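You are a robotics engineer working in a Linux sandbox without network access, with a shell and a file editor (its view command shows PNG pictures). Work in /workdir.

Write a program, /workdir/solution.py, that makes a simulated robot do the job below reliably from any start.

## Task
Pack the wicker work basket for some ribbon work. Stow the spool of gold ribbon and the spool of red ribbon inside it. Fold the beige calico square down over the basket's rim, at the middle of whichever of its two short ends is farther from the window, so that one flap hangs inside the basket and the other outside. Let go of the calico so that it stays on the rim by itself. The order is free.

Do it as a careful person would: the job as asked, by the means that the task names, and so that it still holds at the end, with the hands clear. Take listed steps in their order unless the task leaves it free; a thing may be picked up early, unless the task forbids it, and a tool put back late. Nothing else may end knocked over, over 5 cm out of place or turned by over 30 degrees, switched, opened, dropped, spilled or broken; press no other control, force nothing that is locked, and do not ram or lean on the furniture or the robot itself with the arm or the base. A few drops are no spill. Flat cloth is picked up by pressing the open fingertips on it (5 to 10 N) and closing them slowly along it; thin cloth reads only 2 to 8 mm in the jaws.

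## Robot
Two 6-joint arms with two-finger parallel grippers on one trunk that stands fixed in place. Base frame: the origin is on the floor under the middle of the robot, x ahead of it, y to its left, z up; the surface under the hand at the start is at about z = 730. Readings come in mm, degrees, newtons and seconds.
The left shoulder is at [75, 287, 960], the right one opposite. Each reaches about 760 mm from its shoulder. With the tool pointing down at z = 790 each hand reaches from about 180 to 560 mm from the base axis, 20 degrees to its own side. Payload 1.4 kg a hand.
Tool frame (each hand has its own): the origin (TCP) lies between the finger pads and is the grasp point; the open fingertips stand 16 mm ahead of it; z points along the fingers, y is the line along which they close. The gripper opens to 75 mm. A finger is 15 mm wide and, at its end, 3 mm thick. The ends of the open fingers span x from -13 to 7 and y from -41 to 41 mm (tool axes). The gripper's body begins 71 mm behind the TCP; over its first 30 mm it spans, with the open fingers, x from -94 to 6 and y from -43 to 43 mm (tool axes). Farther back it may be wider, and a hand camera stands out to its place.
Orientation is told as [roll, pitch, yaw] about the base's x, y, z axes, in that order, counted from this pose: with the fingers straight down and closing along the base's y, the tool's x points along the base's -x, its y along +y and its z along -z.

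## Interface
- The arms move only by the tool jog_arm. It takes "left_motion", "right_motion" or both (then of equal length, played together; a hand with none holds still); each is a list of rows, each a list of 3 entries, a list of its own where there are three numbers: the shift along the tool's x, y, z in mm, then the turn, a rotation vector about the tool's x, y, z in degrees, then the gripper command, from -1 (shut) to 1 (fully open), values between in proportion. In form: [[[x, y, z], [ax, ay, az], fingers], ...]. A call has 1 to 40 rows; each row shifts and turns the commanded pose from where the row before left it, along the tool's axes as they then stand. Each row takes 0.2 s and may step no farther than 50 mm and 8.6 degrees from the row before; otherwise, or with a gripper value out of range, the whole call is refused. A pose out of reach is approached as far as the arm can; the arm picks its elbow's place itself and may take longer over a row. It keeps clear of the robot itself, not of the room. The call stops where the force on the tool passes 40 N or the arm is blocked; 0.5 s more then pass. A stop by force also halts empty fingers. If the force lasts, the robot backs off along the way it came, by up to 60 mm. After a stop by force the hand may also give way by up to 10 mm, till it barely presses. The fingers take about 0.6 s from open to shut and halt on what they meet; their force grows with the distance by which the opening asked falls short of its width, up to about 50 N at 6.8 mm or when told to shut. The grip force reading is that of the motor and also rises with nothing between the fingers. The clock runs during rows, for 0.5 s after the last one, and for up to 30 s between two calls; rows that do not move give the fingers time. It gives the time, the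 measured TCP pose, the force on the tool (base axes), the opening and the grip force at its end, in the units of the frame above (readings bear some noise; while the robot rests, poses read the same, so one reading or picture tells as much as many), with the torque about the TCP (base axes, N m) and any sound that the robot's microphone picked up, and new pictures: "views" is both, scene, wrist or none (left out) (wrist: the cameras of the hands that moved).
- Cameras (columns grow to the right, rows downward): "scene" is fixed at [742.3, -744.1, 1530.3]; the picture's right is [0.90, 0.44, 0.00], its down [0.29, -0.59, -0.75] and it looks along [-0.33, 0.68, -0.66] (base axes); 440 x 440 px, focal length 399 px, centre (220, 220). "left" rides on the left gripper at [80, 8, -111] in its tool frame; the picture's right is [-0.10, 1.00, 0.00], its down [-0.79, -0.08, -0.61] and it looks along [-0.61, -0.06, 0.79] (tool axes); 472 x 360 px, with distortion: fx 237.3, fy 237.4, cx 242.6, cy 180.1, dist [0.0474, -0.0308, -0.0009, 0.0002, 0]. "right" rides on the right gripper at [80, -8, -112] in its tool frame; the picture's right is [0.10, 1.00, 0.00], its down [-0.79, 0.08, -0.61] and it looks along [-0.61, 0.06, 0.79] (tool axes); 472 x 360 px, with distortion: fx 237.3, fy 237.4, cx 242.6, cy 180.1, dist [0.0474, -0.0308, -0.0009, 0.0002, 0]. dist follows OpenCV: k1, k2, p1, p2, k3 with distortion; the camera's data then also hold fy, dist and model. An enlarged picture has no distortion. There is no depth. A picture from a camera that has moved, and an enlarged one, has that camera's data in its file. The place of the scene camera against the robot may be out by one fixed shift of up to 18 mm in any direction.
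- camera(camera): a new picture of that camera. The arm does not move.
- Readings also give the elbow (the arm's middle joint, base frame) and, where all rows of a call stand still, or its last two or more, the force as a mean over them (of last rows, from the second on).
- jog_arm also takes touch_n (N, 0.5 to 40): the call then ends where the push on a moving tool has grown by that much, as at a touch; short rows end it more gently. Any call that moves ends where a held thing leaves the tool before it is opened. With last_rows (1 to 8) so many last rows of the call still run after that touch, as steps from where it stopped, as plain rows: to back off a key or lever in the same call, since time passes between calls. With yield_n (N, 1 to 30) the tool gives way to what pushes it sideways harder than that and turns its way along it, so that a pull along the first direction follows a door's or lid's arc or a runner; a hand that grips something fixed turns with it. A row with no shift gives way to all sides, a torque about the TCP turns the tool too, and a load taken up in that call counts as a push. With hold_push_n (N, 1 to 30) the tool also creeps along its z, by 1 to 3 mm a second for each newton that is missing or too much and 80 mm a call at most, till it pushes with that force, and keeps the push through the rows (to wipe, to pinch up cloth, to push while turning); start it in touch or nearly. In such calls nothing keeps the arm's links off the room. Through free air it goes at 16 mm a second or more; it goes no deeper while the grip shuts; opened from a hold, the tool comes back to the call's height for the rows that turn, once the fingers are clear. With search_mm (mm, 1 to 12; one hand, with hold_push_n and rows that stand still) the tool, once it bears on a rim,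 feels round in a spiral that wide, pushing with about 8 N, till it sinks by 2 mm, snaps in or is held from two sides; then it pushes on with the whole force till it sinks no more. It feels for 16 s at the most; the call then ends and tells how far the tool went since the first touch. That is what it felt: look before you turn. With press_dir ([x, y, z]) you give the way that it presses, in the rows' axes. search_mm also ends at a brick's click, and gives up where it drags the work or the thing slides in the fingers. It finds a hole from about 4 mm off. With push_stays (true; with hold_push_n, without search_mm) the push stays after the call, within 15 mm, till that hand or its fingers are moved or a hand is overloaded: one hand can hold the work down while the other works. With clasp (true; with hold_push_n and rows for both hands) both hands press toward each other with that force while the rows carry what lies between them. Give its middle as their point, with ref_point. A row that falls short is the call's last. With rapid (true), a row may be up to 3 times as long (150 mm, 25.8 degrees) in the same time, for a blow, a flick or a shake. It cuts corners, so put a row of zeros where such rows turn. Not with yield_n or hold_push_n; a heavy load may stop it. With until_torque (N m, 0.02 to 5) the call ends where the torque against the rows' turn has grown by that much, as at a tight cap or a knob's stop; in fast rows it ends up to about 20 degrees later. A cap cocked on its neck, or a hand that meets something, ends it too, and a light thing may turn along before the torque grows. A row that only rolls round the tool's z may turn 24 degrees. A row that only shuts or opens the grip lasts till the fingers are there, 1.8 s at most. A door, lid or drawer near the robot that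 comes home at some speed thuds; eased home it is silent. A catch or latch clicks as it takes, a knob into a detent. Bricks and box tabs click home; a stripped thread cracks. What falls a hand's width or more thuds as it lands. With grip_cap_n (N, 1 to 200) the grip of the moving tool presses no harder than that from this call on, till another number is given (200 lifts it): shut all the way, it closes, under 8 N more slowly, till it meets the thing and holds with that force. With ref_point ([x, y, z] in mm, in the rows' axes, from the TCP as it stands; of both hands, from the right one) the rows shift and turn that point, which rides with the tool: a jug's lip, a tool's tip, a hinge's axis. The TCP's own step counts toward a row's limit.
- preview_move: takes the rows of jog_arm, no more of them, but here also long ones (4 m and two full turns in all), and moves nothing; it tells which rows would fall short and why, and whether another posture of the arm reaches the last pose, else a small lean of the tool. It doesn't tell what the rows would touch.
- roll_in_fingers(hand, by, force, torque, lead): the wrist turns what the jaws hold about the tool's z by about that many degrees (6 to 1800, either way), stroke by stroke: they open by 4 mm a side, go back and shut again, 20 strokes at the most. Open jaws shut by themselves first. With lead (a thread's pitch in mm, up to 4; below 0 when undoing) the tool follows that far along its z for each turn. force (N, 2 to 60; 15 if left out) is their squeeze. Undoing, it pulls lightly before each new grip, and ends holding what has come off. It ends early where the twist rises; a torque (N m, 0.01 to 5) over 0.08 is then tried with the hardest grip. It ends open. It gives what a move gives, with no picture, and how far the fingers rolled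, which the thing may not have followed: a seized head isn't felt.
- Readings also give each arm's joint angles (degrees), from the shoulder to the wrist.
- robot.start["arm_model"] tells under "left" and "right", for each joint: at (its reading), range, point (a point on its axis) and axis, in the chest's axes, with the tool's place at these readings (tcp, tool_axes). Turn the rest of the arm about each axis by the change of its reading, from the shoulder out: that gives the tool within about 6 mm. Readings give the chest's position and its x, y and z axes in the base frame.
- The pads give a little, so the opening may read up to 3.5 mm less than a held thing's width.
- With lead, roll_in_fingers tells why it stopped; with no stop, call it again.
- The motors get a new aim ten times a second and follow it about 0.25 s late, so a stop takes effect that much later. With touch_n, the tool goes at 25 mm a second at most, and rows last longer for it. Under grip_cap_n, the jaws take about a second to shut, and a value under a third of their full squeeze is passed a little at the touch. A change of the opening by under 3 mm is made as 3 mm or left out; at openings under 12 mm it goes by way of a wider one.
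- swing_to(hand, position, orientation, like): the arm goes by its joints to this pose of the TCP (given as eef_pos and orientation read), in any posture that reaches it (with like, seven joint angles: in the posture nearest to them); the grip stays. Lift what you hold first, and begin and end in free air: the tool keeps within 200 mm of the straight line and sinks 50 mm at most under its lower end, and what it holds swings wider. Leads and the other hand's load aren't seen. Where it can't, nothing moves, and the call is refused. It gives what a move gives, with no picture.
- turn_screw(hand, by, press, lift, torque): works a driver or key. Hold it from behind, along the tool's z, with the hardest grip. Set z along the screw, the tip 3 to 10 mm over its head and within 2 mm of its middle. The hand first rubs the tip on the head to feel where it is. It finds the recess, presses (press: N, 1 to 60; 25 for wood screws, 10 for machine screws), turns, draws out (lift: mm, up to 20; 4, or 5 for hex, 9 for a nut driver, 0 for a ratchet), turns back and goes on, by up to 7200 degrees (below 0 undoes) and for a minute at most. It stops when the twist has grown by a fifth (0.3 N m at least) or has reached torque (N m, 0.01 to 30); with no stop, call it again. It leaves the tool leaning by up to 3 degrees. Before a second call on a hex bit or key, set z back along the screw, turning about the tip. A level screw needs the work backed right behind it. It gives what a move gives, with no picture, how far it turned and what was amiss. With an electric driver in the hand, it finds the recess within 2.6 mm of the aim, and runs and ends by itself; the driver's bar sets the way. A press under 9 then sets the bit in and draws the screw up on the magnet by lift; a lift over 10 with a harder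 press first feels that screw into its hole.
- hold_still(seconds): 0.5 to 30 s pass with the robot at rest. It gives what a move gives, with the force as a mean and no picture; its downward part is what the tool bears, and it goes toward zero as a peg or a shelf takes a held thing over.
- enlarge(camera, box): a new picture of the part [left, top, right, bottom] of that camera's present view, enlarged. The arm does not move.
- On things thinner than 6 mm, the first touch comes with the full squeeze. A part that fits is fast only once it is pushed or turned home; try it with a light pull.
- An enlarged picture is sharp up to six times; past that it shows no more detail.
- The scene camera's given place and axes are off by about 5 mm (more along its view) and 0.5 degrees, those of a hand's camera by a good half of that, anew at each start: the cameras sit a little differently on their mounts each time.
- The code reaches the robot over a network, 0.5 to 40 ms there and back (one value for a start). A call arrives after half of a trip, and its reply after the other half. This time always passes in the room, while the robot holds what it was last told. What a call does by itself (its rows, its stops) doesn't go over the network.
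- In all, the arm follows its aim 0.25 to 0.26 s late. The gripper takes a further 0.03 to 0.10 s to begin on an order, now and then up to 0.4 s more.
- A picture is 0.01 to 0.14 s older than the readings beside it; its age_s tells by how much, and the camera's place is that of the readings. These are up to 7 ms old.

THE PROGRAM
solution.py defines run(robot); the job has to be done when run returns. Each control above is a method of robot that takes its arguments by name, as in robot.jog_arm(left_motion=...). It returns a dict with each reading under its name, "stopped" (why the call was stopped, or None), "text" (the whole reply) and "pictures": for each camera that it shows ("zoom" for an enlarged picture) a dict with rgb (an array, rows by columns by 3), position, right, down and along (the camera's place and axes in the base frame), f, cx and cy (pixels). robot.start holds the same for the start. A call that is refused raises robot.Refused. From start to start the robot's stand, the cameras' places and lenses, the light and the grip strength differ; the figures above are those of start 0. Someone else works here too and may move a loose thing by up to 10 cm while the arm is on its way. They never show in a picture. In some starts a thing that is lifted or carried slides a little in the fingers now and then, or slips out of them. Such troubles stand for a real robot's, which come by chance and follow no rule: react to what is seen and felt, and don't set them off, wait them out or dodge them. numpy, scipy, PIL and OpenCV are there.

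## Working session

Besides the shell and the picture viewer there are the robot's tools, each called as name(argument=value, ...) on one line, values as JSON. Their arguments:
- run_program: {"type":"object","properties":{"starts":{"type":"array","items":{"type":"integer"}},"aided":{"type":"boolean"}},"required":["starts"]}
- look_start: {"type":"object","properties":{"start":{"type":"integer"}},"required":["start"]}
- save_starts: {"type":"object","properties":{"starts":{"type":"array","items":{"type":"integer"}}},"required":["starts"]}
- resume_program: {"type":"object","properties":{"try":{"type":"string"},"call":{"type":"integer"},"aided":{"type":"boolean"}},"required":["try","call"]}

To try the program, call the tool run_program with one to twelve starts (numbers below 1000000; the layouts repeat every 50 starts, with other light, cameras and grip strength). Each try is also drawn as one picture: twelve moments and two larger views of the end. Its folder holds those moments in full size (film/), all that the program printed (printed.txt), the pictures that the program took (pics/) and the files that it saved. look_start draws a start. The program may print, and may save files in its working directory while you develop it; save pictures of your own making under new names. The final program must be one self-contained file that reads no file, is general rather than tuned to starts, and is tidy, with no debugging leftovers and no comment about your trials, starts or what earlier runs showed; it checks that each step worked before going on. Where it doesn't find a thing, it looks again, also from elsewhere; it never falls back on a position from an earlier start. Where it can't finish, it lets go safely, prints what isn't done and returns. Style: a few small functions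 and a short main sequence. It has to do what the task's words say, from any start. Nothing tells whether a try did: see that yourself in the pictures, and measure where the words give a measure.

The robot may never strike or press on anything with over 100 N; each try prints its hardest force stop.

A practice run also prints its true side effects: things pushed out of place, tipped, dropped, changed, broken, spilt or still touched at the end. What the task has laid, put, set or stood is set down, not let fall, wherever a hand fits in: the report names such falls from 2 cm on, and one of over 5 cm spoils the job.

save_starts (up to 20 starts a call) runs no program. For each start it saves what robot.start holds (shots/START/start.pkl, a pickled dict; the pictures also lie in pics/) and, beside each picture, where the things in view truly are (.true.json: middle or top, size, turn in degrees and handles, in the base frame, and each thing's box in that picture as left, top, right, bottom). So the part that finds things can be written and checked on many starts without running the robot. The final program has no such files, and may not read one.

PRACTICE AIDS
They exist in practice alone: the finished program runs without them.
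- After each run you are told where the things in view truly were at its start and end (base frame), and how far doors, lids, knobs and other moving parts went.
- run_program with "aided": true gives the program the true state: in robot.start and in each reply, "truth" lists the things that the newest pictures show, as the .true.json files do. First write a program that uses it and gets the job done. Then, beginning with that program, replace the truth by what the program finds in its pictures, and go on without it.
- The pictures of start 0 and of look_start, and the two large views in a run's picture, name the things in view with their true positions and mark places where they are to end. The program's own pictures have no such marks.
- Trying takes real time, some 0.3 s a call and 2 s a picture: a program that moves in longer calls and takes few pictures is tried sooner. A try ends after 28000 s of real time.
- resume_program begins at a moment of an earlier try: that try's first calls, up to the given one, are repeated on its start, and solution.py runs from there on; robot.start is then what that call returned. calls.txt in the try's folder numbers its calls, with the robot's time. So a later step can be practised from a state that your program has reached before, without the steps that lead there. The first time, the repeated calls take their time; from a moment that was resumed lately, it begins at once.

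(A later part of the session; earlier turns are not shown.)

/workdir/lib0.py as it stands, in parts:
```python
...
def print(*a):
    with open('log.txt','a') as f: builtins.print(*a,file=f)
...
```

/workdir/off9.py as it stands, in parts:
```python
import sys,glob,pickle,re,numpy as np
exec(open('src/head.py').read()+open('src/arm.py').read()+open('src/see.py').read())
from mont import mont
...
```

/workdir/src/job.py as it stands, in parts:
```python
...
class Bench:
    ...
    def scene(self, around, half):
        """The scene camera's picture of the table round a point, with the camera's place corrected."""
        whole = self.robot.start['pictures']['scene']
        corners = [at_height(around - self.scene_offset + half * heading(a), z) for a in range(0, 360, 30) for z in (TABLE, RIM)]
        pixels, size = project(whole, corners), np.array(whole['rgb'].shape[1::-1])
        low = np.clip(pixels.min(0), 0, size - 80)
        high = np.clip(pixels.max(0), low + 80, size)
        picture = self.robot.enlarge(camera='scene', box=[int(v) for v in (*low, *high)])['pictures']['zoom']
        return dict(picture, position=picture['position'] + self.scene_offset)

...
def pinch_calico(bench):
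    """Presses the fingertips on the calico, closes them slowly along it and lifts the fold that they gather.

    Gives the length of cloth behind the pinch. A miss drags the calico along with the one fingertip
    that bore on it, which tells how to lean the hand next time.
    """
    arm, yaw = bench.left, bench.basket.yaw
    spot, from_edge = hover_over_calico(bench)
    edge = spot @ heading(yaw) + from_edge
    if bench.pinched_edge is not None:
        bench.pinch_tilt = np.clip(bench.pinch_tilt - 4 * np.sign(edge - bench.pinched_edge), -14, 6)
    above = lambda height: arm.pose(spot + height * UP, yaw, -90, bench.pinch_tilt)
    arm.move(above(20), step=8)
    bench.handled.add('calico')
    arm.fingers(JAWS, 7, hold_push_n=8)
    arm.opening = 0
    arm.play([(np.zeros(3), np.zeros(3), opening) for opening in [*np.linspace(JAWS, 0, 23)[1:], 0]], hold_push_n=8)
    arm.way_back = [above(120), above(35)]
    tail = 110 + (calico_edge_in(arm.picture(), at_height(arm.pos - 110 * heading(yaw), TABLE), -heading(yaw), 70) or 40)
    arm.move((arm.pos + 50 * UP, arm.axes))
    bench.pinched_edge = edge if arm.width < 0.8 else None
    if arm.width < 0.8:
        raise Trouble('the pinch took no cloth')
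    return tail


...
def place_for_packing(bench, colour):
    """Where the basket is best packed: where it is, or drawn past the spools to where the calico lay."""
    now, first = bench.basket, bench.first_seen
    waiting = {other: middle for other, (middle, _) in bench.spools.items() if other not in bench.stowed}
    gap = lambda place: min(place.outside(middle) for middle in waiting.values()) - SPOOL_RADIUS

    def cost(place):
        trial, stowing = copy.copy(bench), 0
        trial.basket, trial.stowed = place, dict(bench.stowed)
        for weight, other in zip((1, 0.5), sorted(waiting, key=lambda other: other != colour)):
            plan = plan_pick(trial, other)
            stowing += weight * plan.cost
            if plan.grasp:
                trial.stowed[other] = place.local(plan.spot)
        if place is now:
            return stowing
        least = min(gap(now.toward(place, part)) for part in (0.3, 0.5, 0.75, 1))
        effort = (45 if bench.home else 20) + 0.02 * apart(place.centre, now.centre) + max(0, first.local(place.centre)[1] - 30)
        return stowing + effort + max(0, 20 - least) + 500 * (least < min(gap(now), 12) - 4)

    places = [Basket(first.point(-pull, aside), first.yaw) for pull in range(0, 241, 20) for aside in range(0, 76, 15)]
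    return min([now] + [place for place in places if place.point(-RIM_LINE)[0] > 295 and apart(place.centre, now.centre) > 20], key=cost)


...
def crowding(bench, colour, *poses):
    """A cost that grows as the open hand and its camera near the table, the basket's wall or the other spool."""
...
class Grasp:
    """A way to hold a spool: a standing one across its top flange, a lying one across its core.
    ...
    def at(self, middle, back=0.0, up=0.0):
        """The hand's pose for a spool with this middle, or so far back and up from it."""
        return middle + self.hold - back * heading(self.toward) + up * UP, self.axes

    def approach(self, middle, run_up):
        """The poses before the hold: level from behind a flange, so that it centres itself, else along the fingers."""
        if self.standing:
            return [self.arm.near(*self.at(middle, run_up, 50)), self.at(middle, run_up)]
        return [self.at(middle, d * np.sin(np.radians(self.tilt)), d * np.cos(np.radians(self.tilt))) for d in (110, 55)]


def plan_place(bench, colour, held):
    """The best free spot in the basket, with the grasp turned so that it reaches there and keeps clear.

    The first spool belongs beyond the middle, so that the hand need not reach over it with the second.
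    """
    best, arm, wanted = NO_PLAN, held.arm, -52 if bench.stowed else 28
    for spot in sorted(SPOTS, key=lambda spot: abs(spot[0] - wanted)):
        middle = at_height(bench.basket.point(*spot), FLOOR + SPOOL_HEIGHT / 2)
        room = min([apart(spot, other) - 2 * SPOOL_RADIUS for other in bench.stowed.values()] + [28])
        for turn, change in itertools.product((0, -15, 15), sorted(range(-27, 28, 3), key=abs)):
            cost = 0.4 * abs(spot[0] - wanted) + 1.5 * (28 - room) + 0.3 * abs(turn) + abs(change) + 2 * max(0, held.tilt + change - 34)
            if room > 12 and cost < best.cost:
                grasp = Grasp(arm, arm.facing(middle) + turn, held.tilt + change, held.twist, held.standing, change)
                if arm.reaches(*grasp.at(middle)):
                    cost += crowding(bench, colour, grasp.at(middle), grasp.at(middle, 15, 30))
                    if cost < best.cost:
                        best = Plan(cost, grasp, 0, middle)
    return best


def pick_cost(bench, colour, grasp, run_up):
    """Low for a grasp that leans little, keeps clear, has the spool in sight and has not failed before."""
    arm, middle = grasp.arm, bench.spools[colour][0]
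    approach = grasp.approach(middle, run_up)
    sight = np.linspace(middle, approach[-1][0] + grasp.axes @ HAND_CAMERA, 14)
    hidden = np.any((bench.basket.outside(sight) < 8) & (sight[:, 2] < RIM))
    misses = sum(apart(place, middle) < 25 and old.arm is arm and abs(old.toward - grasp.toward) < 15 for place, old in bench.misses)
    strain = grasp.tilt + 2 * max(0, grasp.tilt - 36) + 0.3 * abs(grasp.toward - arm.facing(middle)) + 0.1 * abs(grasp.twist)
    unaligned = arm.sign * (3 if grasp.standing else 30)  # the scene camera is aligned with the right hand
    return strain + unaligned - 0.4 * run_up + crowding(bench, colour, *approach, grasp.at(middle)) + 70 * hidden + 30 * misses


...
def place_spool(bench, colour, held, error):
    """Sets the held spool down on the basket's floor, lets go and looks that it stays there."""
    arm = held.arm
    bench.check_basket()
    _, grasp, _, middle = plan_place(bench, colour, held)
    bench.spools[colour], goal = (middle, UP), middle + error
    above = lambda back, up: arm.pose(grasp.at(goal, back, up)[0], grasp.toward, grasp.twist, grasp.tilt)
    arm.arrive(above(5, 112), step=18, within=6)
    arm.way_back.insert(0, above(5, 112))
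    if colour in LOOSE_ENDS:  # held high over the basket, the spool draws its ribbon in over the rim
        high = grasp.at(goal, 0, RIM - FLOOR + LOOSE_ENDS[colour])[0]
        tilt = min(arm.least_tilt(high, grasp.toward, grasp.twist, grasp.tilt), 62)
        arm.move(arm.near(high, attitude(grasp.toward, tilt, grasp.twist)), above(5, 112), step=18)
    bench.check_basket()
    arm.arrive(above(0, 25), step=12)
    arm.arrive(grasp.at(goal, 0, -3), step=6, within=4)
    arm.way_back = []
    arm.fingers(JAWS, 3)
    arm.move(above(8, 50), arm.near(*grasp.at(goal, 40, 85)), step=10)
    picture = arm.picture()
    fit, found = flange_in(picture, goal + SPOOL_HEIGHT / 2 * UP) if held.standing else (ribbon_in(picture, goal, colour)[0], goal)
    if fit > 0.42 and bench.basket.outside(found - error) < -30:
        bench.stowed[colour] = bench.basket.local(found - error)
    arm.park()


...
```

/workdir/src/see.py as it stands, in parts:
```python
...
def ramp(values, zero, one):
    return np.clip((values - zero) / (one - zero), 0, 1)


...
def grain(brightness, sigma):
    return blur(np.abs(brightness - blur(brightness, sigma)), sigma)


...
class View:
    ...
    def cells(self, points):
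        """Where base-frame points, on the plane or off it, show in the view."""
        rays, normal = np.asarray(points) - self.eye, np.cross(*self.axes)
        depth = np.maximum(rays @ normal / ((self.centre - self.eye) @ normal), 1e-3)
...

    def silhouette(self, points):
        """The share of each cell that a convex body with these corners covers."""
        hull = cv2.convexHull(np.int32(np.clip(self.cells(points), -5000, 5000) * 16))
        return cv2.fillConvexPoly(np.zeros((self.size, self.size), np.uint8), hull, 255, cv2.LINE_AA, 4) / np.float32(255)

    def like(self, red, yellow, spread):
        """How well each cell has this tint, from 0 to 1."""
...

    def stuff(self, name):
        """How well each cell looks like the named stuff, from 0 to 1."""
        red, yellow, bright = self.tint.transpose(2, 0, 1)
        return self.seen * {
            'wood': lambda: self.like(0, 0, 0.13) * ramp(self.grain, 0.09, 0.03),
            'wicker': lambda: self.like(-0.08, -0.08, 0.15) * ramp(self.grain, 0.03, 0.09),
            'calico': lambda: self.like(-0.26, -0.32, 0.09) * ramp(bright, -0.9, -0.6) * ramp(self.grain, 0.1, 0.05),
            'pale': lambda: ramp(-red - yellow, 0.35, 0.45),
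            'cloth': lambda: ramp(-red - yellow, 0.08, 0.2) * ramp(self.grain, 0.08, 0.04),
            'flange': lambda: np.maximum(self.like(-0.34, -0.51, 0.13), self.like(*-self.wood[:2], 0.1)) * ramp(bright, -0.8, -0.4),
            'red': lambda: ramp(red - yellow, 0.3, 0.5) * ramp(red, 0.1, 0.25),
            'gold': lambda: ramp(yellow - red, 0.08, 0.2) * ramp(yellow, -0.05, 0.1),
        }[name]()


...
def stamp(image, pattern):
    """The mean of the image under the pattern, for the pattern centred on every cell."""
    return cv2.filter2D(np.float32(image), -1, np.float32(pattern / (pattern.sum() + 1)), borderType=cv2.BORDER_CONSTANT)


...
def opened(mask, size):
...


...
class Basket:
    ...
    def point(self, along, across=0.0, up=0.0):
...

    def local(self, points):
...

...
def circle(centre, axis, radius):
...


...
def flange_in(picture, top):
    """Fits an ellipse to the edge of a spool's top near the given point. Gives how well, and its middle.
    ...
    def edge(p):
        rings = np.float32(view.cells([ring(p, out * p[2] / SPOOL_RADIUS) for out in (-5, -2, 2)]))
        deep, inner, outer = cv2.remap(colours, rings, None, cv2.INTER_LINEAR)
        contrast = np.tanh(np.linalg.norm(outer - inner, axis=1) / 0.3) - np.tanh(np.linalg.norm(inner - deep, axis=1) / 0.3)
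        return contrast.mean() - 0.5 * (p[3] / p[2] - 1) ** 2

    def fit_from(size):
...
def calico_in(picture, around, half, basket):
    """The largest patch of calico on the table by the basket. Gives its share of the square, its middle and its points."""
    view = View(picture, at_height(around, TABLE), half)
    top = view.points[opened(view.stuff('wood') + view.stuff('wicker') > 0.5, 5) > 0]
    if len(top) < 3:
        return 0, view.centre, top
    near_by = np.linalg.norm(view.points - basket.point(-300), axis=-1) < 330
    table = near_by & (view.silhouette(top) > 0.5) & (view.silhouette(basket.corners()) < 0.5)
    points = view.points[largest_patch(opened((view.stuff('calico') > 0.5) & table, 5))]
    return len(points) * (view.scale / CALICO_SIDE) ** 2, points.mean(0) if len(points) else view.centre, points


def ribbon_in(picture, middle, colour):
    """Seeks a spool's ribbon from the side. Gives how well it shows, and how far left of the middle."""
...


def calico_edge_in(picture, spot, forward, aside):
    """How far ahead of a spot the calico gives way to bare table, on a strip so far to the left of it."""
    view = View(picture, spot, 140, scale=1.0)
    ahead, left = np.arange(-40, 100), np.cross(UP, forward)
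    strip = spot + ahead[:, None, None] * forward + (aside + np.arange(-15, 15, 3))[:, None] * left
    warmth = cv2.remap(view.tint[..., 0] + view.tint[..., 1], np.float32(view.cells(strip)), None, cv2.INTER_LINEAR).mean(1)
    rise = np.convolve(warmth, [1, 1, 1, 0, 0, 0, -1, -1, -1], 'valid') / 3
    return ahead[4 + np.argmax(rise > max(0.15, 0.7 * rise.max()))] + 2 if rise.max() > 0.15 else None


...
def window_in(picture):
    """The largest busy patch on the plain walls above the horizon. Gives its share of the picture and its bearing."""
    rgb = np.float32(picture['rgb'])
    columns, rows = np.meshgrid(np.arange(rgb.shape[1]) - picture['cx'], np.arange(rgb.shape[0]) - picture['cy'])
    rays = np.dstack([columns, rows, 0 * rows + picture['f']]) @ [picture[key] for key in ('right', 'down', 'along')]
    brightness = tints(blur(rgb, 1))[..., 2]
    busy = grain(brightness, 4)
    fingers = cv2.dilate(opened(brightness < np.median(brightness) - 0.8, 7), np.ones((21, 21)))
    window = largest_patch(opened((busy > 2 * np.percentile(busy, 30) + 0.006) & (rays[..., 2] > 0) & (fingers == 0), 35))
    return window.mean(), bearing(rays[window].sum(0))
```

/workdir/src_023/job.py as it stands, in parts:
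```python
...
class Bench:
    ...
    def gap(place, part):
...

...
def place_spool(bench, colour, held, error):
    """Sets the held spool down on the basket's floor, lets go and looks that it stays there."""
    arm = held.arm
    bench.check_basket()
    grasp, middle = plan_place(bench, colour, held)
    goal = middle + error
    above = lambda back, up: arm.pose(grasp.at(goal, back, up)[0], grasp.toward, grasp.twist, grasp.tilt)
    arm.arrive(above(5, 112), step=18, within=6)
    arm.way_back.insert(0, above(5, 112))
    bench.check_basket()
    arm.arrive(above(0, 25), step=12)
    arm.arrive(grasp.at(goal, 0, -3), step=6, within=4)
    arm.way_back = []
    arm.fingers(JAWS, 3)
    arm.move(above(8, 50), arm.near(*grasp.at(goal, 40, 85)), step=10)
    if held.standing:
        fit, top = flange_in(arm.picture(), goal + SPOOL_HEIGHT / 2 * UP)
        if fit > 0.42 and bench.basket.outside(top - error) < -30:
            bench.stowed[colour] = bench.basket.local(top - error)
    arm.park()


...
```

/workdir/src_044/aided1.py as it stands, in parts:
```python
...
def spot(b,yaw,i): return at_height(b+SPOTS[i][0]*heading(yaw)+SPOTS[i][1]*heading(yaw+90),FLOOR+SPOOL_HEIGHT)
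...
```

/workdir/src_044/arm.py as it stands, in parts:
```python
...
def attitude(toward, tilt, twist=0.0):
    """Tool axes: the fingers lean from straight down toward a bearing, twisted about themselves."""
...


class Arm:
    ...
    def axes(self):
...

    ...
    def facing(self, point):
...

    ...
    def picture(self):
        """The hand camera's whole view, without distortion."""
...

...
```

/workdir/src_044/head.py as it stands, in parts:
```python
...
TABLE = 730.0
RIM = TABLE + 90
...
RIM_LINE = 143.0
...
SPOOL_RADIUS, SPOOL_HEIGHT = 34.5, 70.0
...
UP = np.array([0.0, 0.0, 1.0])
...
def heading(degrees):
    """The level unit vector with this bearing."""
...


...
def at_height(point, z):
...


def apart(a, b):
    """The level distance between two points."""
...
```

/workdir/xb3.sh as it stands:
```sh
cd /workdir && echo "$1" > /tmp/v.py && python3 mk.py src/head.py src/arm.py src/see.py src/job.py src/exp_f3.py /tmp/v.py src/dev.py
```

```bash
cd /workdir && cp -r src src_048 && python3 - <<'E'
def edit(f,pairs):
    s=open(f).read()
    for a,b in pairs:
        assert s.count(a)==1,(f,a)
        s=s.replace(a,b)
    open(f,'w').write(s)
edit('src/see.py',[
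("""        return cv2.fillConvexPoly(np.zeros((self.size, self.size), np.uint8), hull, 255, cv2.LINE_AA, 4) / np.float32(255)
""","""        blank = np.zeros((self.size, self.size), np.uint8)
        return cv2.fillConvexPoly(blank, hull, 255, cv2.LINE_AA, 4) / np.float32(255)
"""),
("""        red, yellow, bright = self.tint.transpose(2, 0, 1)
""","""        red, yellow, bright = self.tint.transpose(2, 0, 1)
        grey = lambda: np.maximum(self.like(-0.34, -0.51, 0.13), self.like(*-self.wood[:2], 0.1))
"""),
("""np.maximum(self.like(-0.34, -0.51, 0.13), self.like(*-self.wood[:2], 0.1)) * ramp(bright, -0.8, -0.4),""","""grey() * ramp(bright, -0.8, -0.4),"""),
("""    return cv2.filter2D(np.float32(image), -1, np.float32(pattern / (pattern.sum() + 1)), borderType=cv2.BORDER_CONSTANT)
""","""    weights = np.float32(pattern / (pattern.sum() + 1))
    return cv2.filter2D(np.float32(image), -1, weights, borderType=cv2.BORDER_CONSTANT)
"""),
("""        contrast = np.tanh(np.linalg.norm(outer - inner, axis=1) / 0.3) - np.tanh(np.linalg.norm(inner - deep, axis=1) / 0.3)
        return contrast.mean() - 0.5 * (p[3] / p[2] - 1) ** 2
""","""        contrast = lambda other: np.tanh(np.linalg.norm(other - inner, axis=1) / 0.3).mean()
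        return contrast(outer) - contrast(deep) - 0.5 * (p[3] / p[2] - 1) ** 2
"""),
('''"""The largest patch of calico on the table by the basket. Gives its share of the square, its middle and its points."""''',
 '''"""The largest patch of calico on the table. Gives its share of the square, its middle and its points."""'''),
("""    warmth = cv2.remap(view.tint[..., 0] + view.tint[..., 1], np.float32(view.cells(strip)), None, cv2.INTER_LINEAR).mean(1)
""","""    warmth = cv2.remap(view.tint[..., :2].sum(-1), np.float32(view.cells(strip)), None, cv2.INTER_LINEAR).mean(1)
"""),
("""    busy = grain(brightness, 4)
""","""    detail = grain(brightness, 4)
    busy = detail > 2 * np.percentile(detail, 30) + 0.006
"""),
("""opened((busy > 2 * np.percentile(busy, 30) + 0.006) & (rays""","""opened(busy & (rays"""),
])
edit('src/job.py',[
("""        corners = [at_height(around - self.scene_offset + half * heading(a), z) for a in range(0, 360, 30) for z in (TABLE, RIM)]
""","""        corners = np.vstack([circle(at_height(around - self.scene_offset, z), UP, half) for z in (TABLE, RIM)])
"""),
("""    tail = 110 + (calico_edge_in(arm.picture(), at_height(arm.pos - 110 * heading(yaw), TABLE), -heading(yaw), 70) or 40)
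""","""    behind = at_height(arm.pos - 110 * heading(yaw), TABLE)
    tail = 110 + (calico_edge_in(arm.picture(), behind, -heading(yaw), 70) or 40)
"""),
("""        effort = (45 if bench.home else 20) + 0.02 * apart(place.centre, now.centre) + max(0, first.local(place.centre)[1] - 30)
        return stowing + effort + max(0, 20 - least) + 500 * (least < min(gap(now), 12) - 4)
""","""        effort = (45 if bench.home else 20) + 0.02 * apart(place.centre, now.centre)
        too_far_left = max(0, first.local(place.centre)[1] - 30)
        return stowing + effort + too_far_left + max(0, 20 - least) + 500 * (least < min(gap(now), 12) - 4)
"""),
("""    return min([now] + [place for place in places if place.point(-RIM_LINE)[0] > 295 and apart(place.centre, now.centre) > 20], key=cost)
""","""    places = [place for place in places if place.point(-RIM_LINE)[0] > 295 and apart(place.centre, now.centre) > 20]
    return min([now] + places, key=cost)
"""),
("""        return [self.at(middle, d * np.sin(np.radians(self.tilt)), d * np.cos(np.radians(self.tilt))) for d in (110, 55)]
""","""        return [(middle + self.hold - back * self.axes[:, 2], self.axes) for back in (110, 55)]
"""),
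("""            cost = 0.4 * abs(spot[0] - wanted) + 1.5 * (28 - room) + 0.3 * abs(turn) + abs(change) + 2 * max(0, held.tilt + change - 34)
            if room > 12 and cost < best.cost:
                grasp = Grasp(arm, arm.facing(middle) + turn, held.tilt + change, held.twist, held.standing, change)
""","""            tilt = held.tilt + change
            strain = 0.3 * abs(turn) + abs(change) + 2 * max(0, tilt - 34)
            cost = 0.4 * abs(spot[0] - wanted) + 1.5 * (28 - room) + strain
            if room > 12 and cost < best.cost:
                grasp = Grasp(arm, arm.facing(middle) + turn, tilt, held.twist, held.standing, change)
"""),
("""    misses = sum(apart(place, middle) < 25 and old.arm is arm and abs(old.toward - grasp.toward) < 15 for place, old in bench.misses)
    strain = grasp.tilt + 2 * max(0, grasp.tilt - 36) + 0.3 * abs(grasp.toward - arm.facing(middle)) + 0.1 * abs(grasp.twist)
""","""    misses = sum(apart(place, middle) < 25 and old.arm is arm and abs(old.toward - grasp.toward) < 15
                 for place, old in bench.misses)
    askew = 0.3 * abs(grasp.toward - arm.facing(middle)) + 0.1 * abs(grasp.twist)
    strain = grasp.tilt + 2 * max(0, grasp.tilt - 36) + askew - 0.4 * run_up
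"""),
("""    return strain + unaligned - 0.4 * run_up + crowding(""","""    return strain + unaligned + crowding("""),
("""    picture = arm.picture()
    fit, found = flange_in(picture, goal + SPOOL_HEIGHT / 2 * UP) if held.standing else (ribbon_in(picture, goal, colour)[0], goal)
""","""    if held.standing:
        fit, found = flange_in(arm.picture(), goal + SPOOL_HEIGHT / 2 * UP)
    else:
        fit, found = ribbon_in(arm.picture(), goal, colour)[0], goal
"""),
])
E
for f in head arm see job; do awk -v f=$f 'length>120{print f":"NR": "length}' src/$f.py; done
cat src/head.py src/arm.py src/see.py src/job.py > /tmp/final.py; python3 - <<'E'
import ast,re,collections
src=open('/tmp/final.py').read();t=ast.parse(src)
names=collections.Counter(re.findall(r'[A-Za-z_]\w*',src))
defs=[n.name for n in ast.walk(t) if isinstance(n,(ast.FunctionDef,ast.ClassDef))]+[n.id for n in ast.walk(t) if isinstance(n,ast.Name) and isinstance(n.ctx,ast.Store)]+[n.attr for n in ast.walk(t) if isinstance(n,ast.Attribute) and isinstance(n.ctx,ast.Store)]
print('once:',sorted({d for d in defs if names[d]<2}))
# unused locals
for f in ast.walk(t):
    if isinstance(f,ast.FunctionDef):
        st={n.id for n in ast.walk(f) if isinstance(n,ast.Name) and isinstance(n.ctx,ast.Store)}|{a.arg for a in f.args.args}
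        ld={n.id for n in ast.walk(f) if isinstance(n,ast.Name) and isinstance(n.ctx,ast.Load)}
        u=[x for x in st-ld if not x.startswith('_')]
        if u: print(f.name,u)
print(sorted(((f.end_lineno-f.lineno+1,f.name) for f in ast.walk(t) if isinstance(f,ast.FunctionDef)),reverse=True)[:12],len([f for f in ast.walk(t) if isinstance(f,ast.FunctionDef)]))
exec(src)
a=attitude(20,30);print(a[:,2],np.sin(np.radians(30))*heading(20)-np.cos(np.radians(30))*UP)
print(circle(np.zeros(3),UP,1)[:7].round(2))
E
```

```text
once: ['run']
[(30, 'pick_spool'), (30, 'hover_over_calico'), (29, 'slide_basket'), (28, 'fold_over_rim'), (26, 'place_spool'), (26, 'flange_in'), (25, 'pinch_calico'), (24, 'place_for_packing'), (22, 'align_scene_camera'), (21, 'stow_spool'), (20, 'stroke_calico'), (20, 'plan_place')] 98
[ 0.46984631  0.17101007 -0.8660254 ] [ 0.46984631  0.17101007 -0.8660254 ]
[[ 0.    1.    0.  ]
 [-0.26  0.97  0.  ]
 [-0.5   0.87  0.  ]
 [-0.71  0.71  0.  ]
 [-0.87  0.5   0.  ]
 [-0.97  0.26  0.  ]
 [-1.    0.    0.  ]]
```

```bash
cd /workdir && cat src/head.py src/arm.py src/see.py src/job.py > solution.py && python3 -c "import ast;ast.parse(open('solution.py').read())" && grep -n "open(\|truth\|pickle" solution.py
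```

```text
(no output)
```

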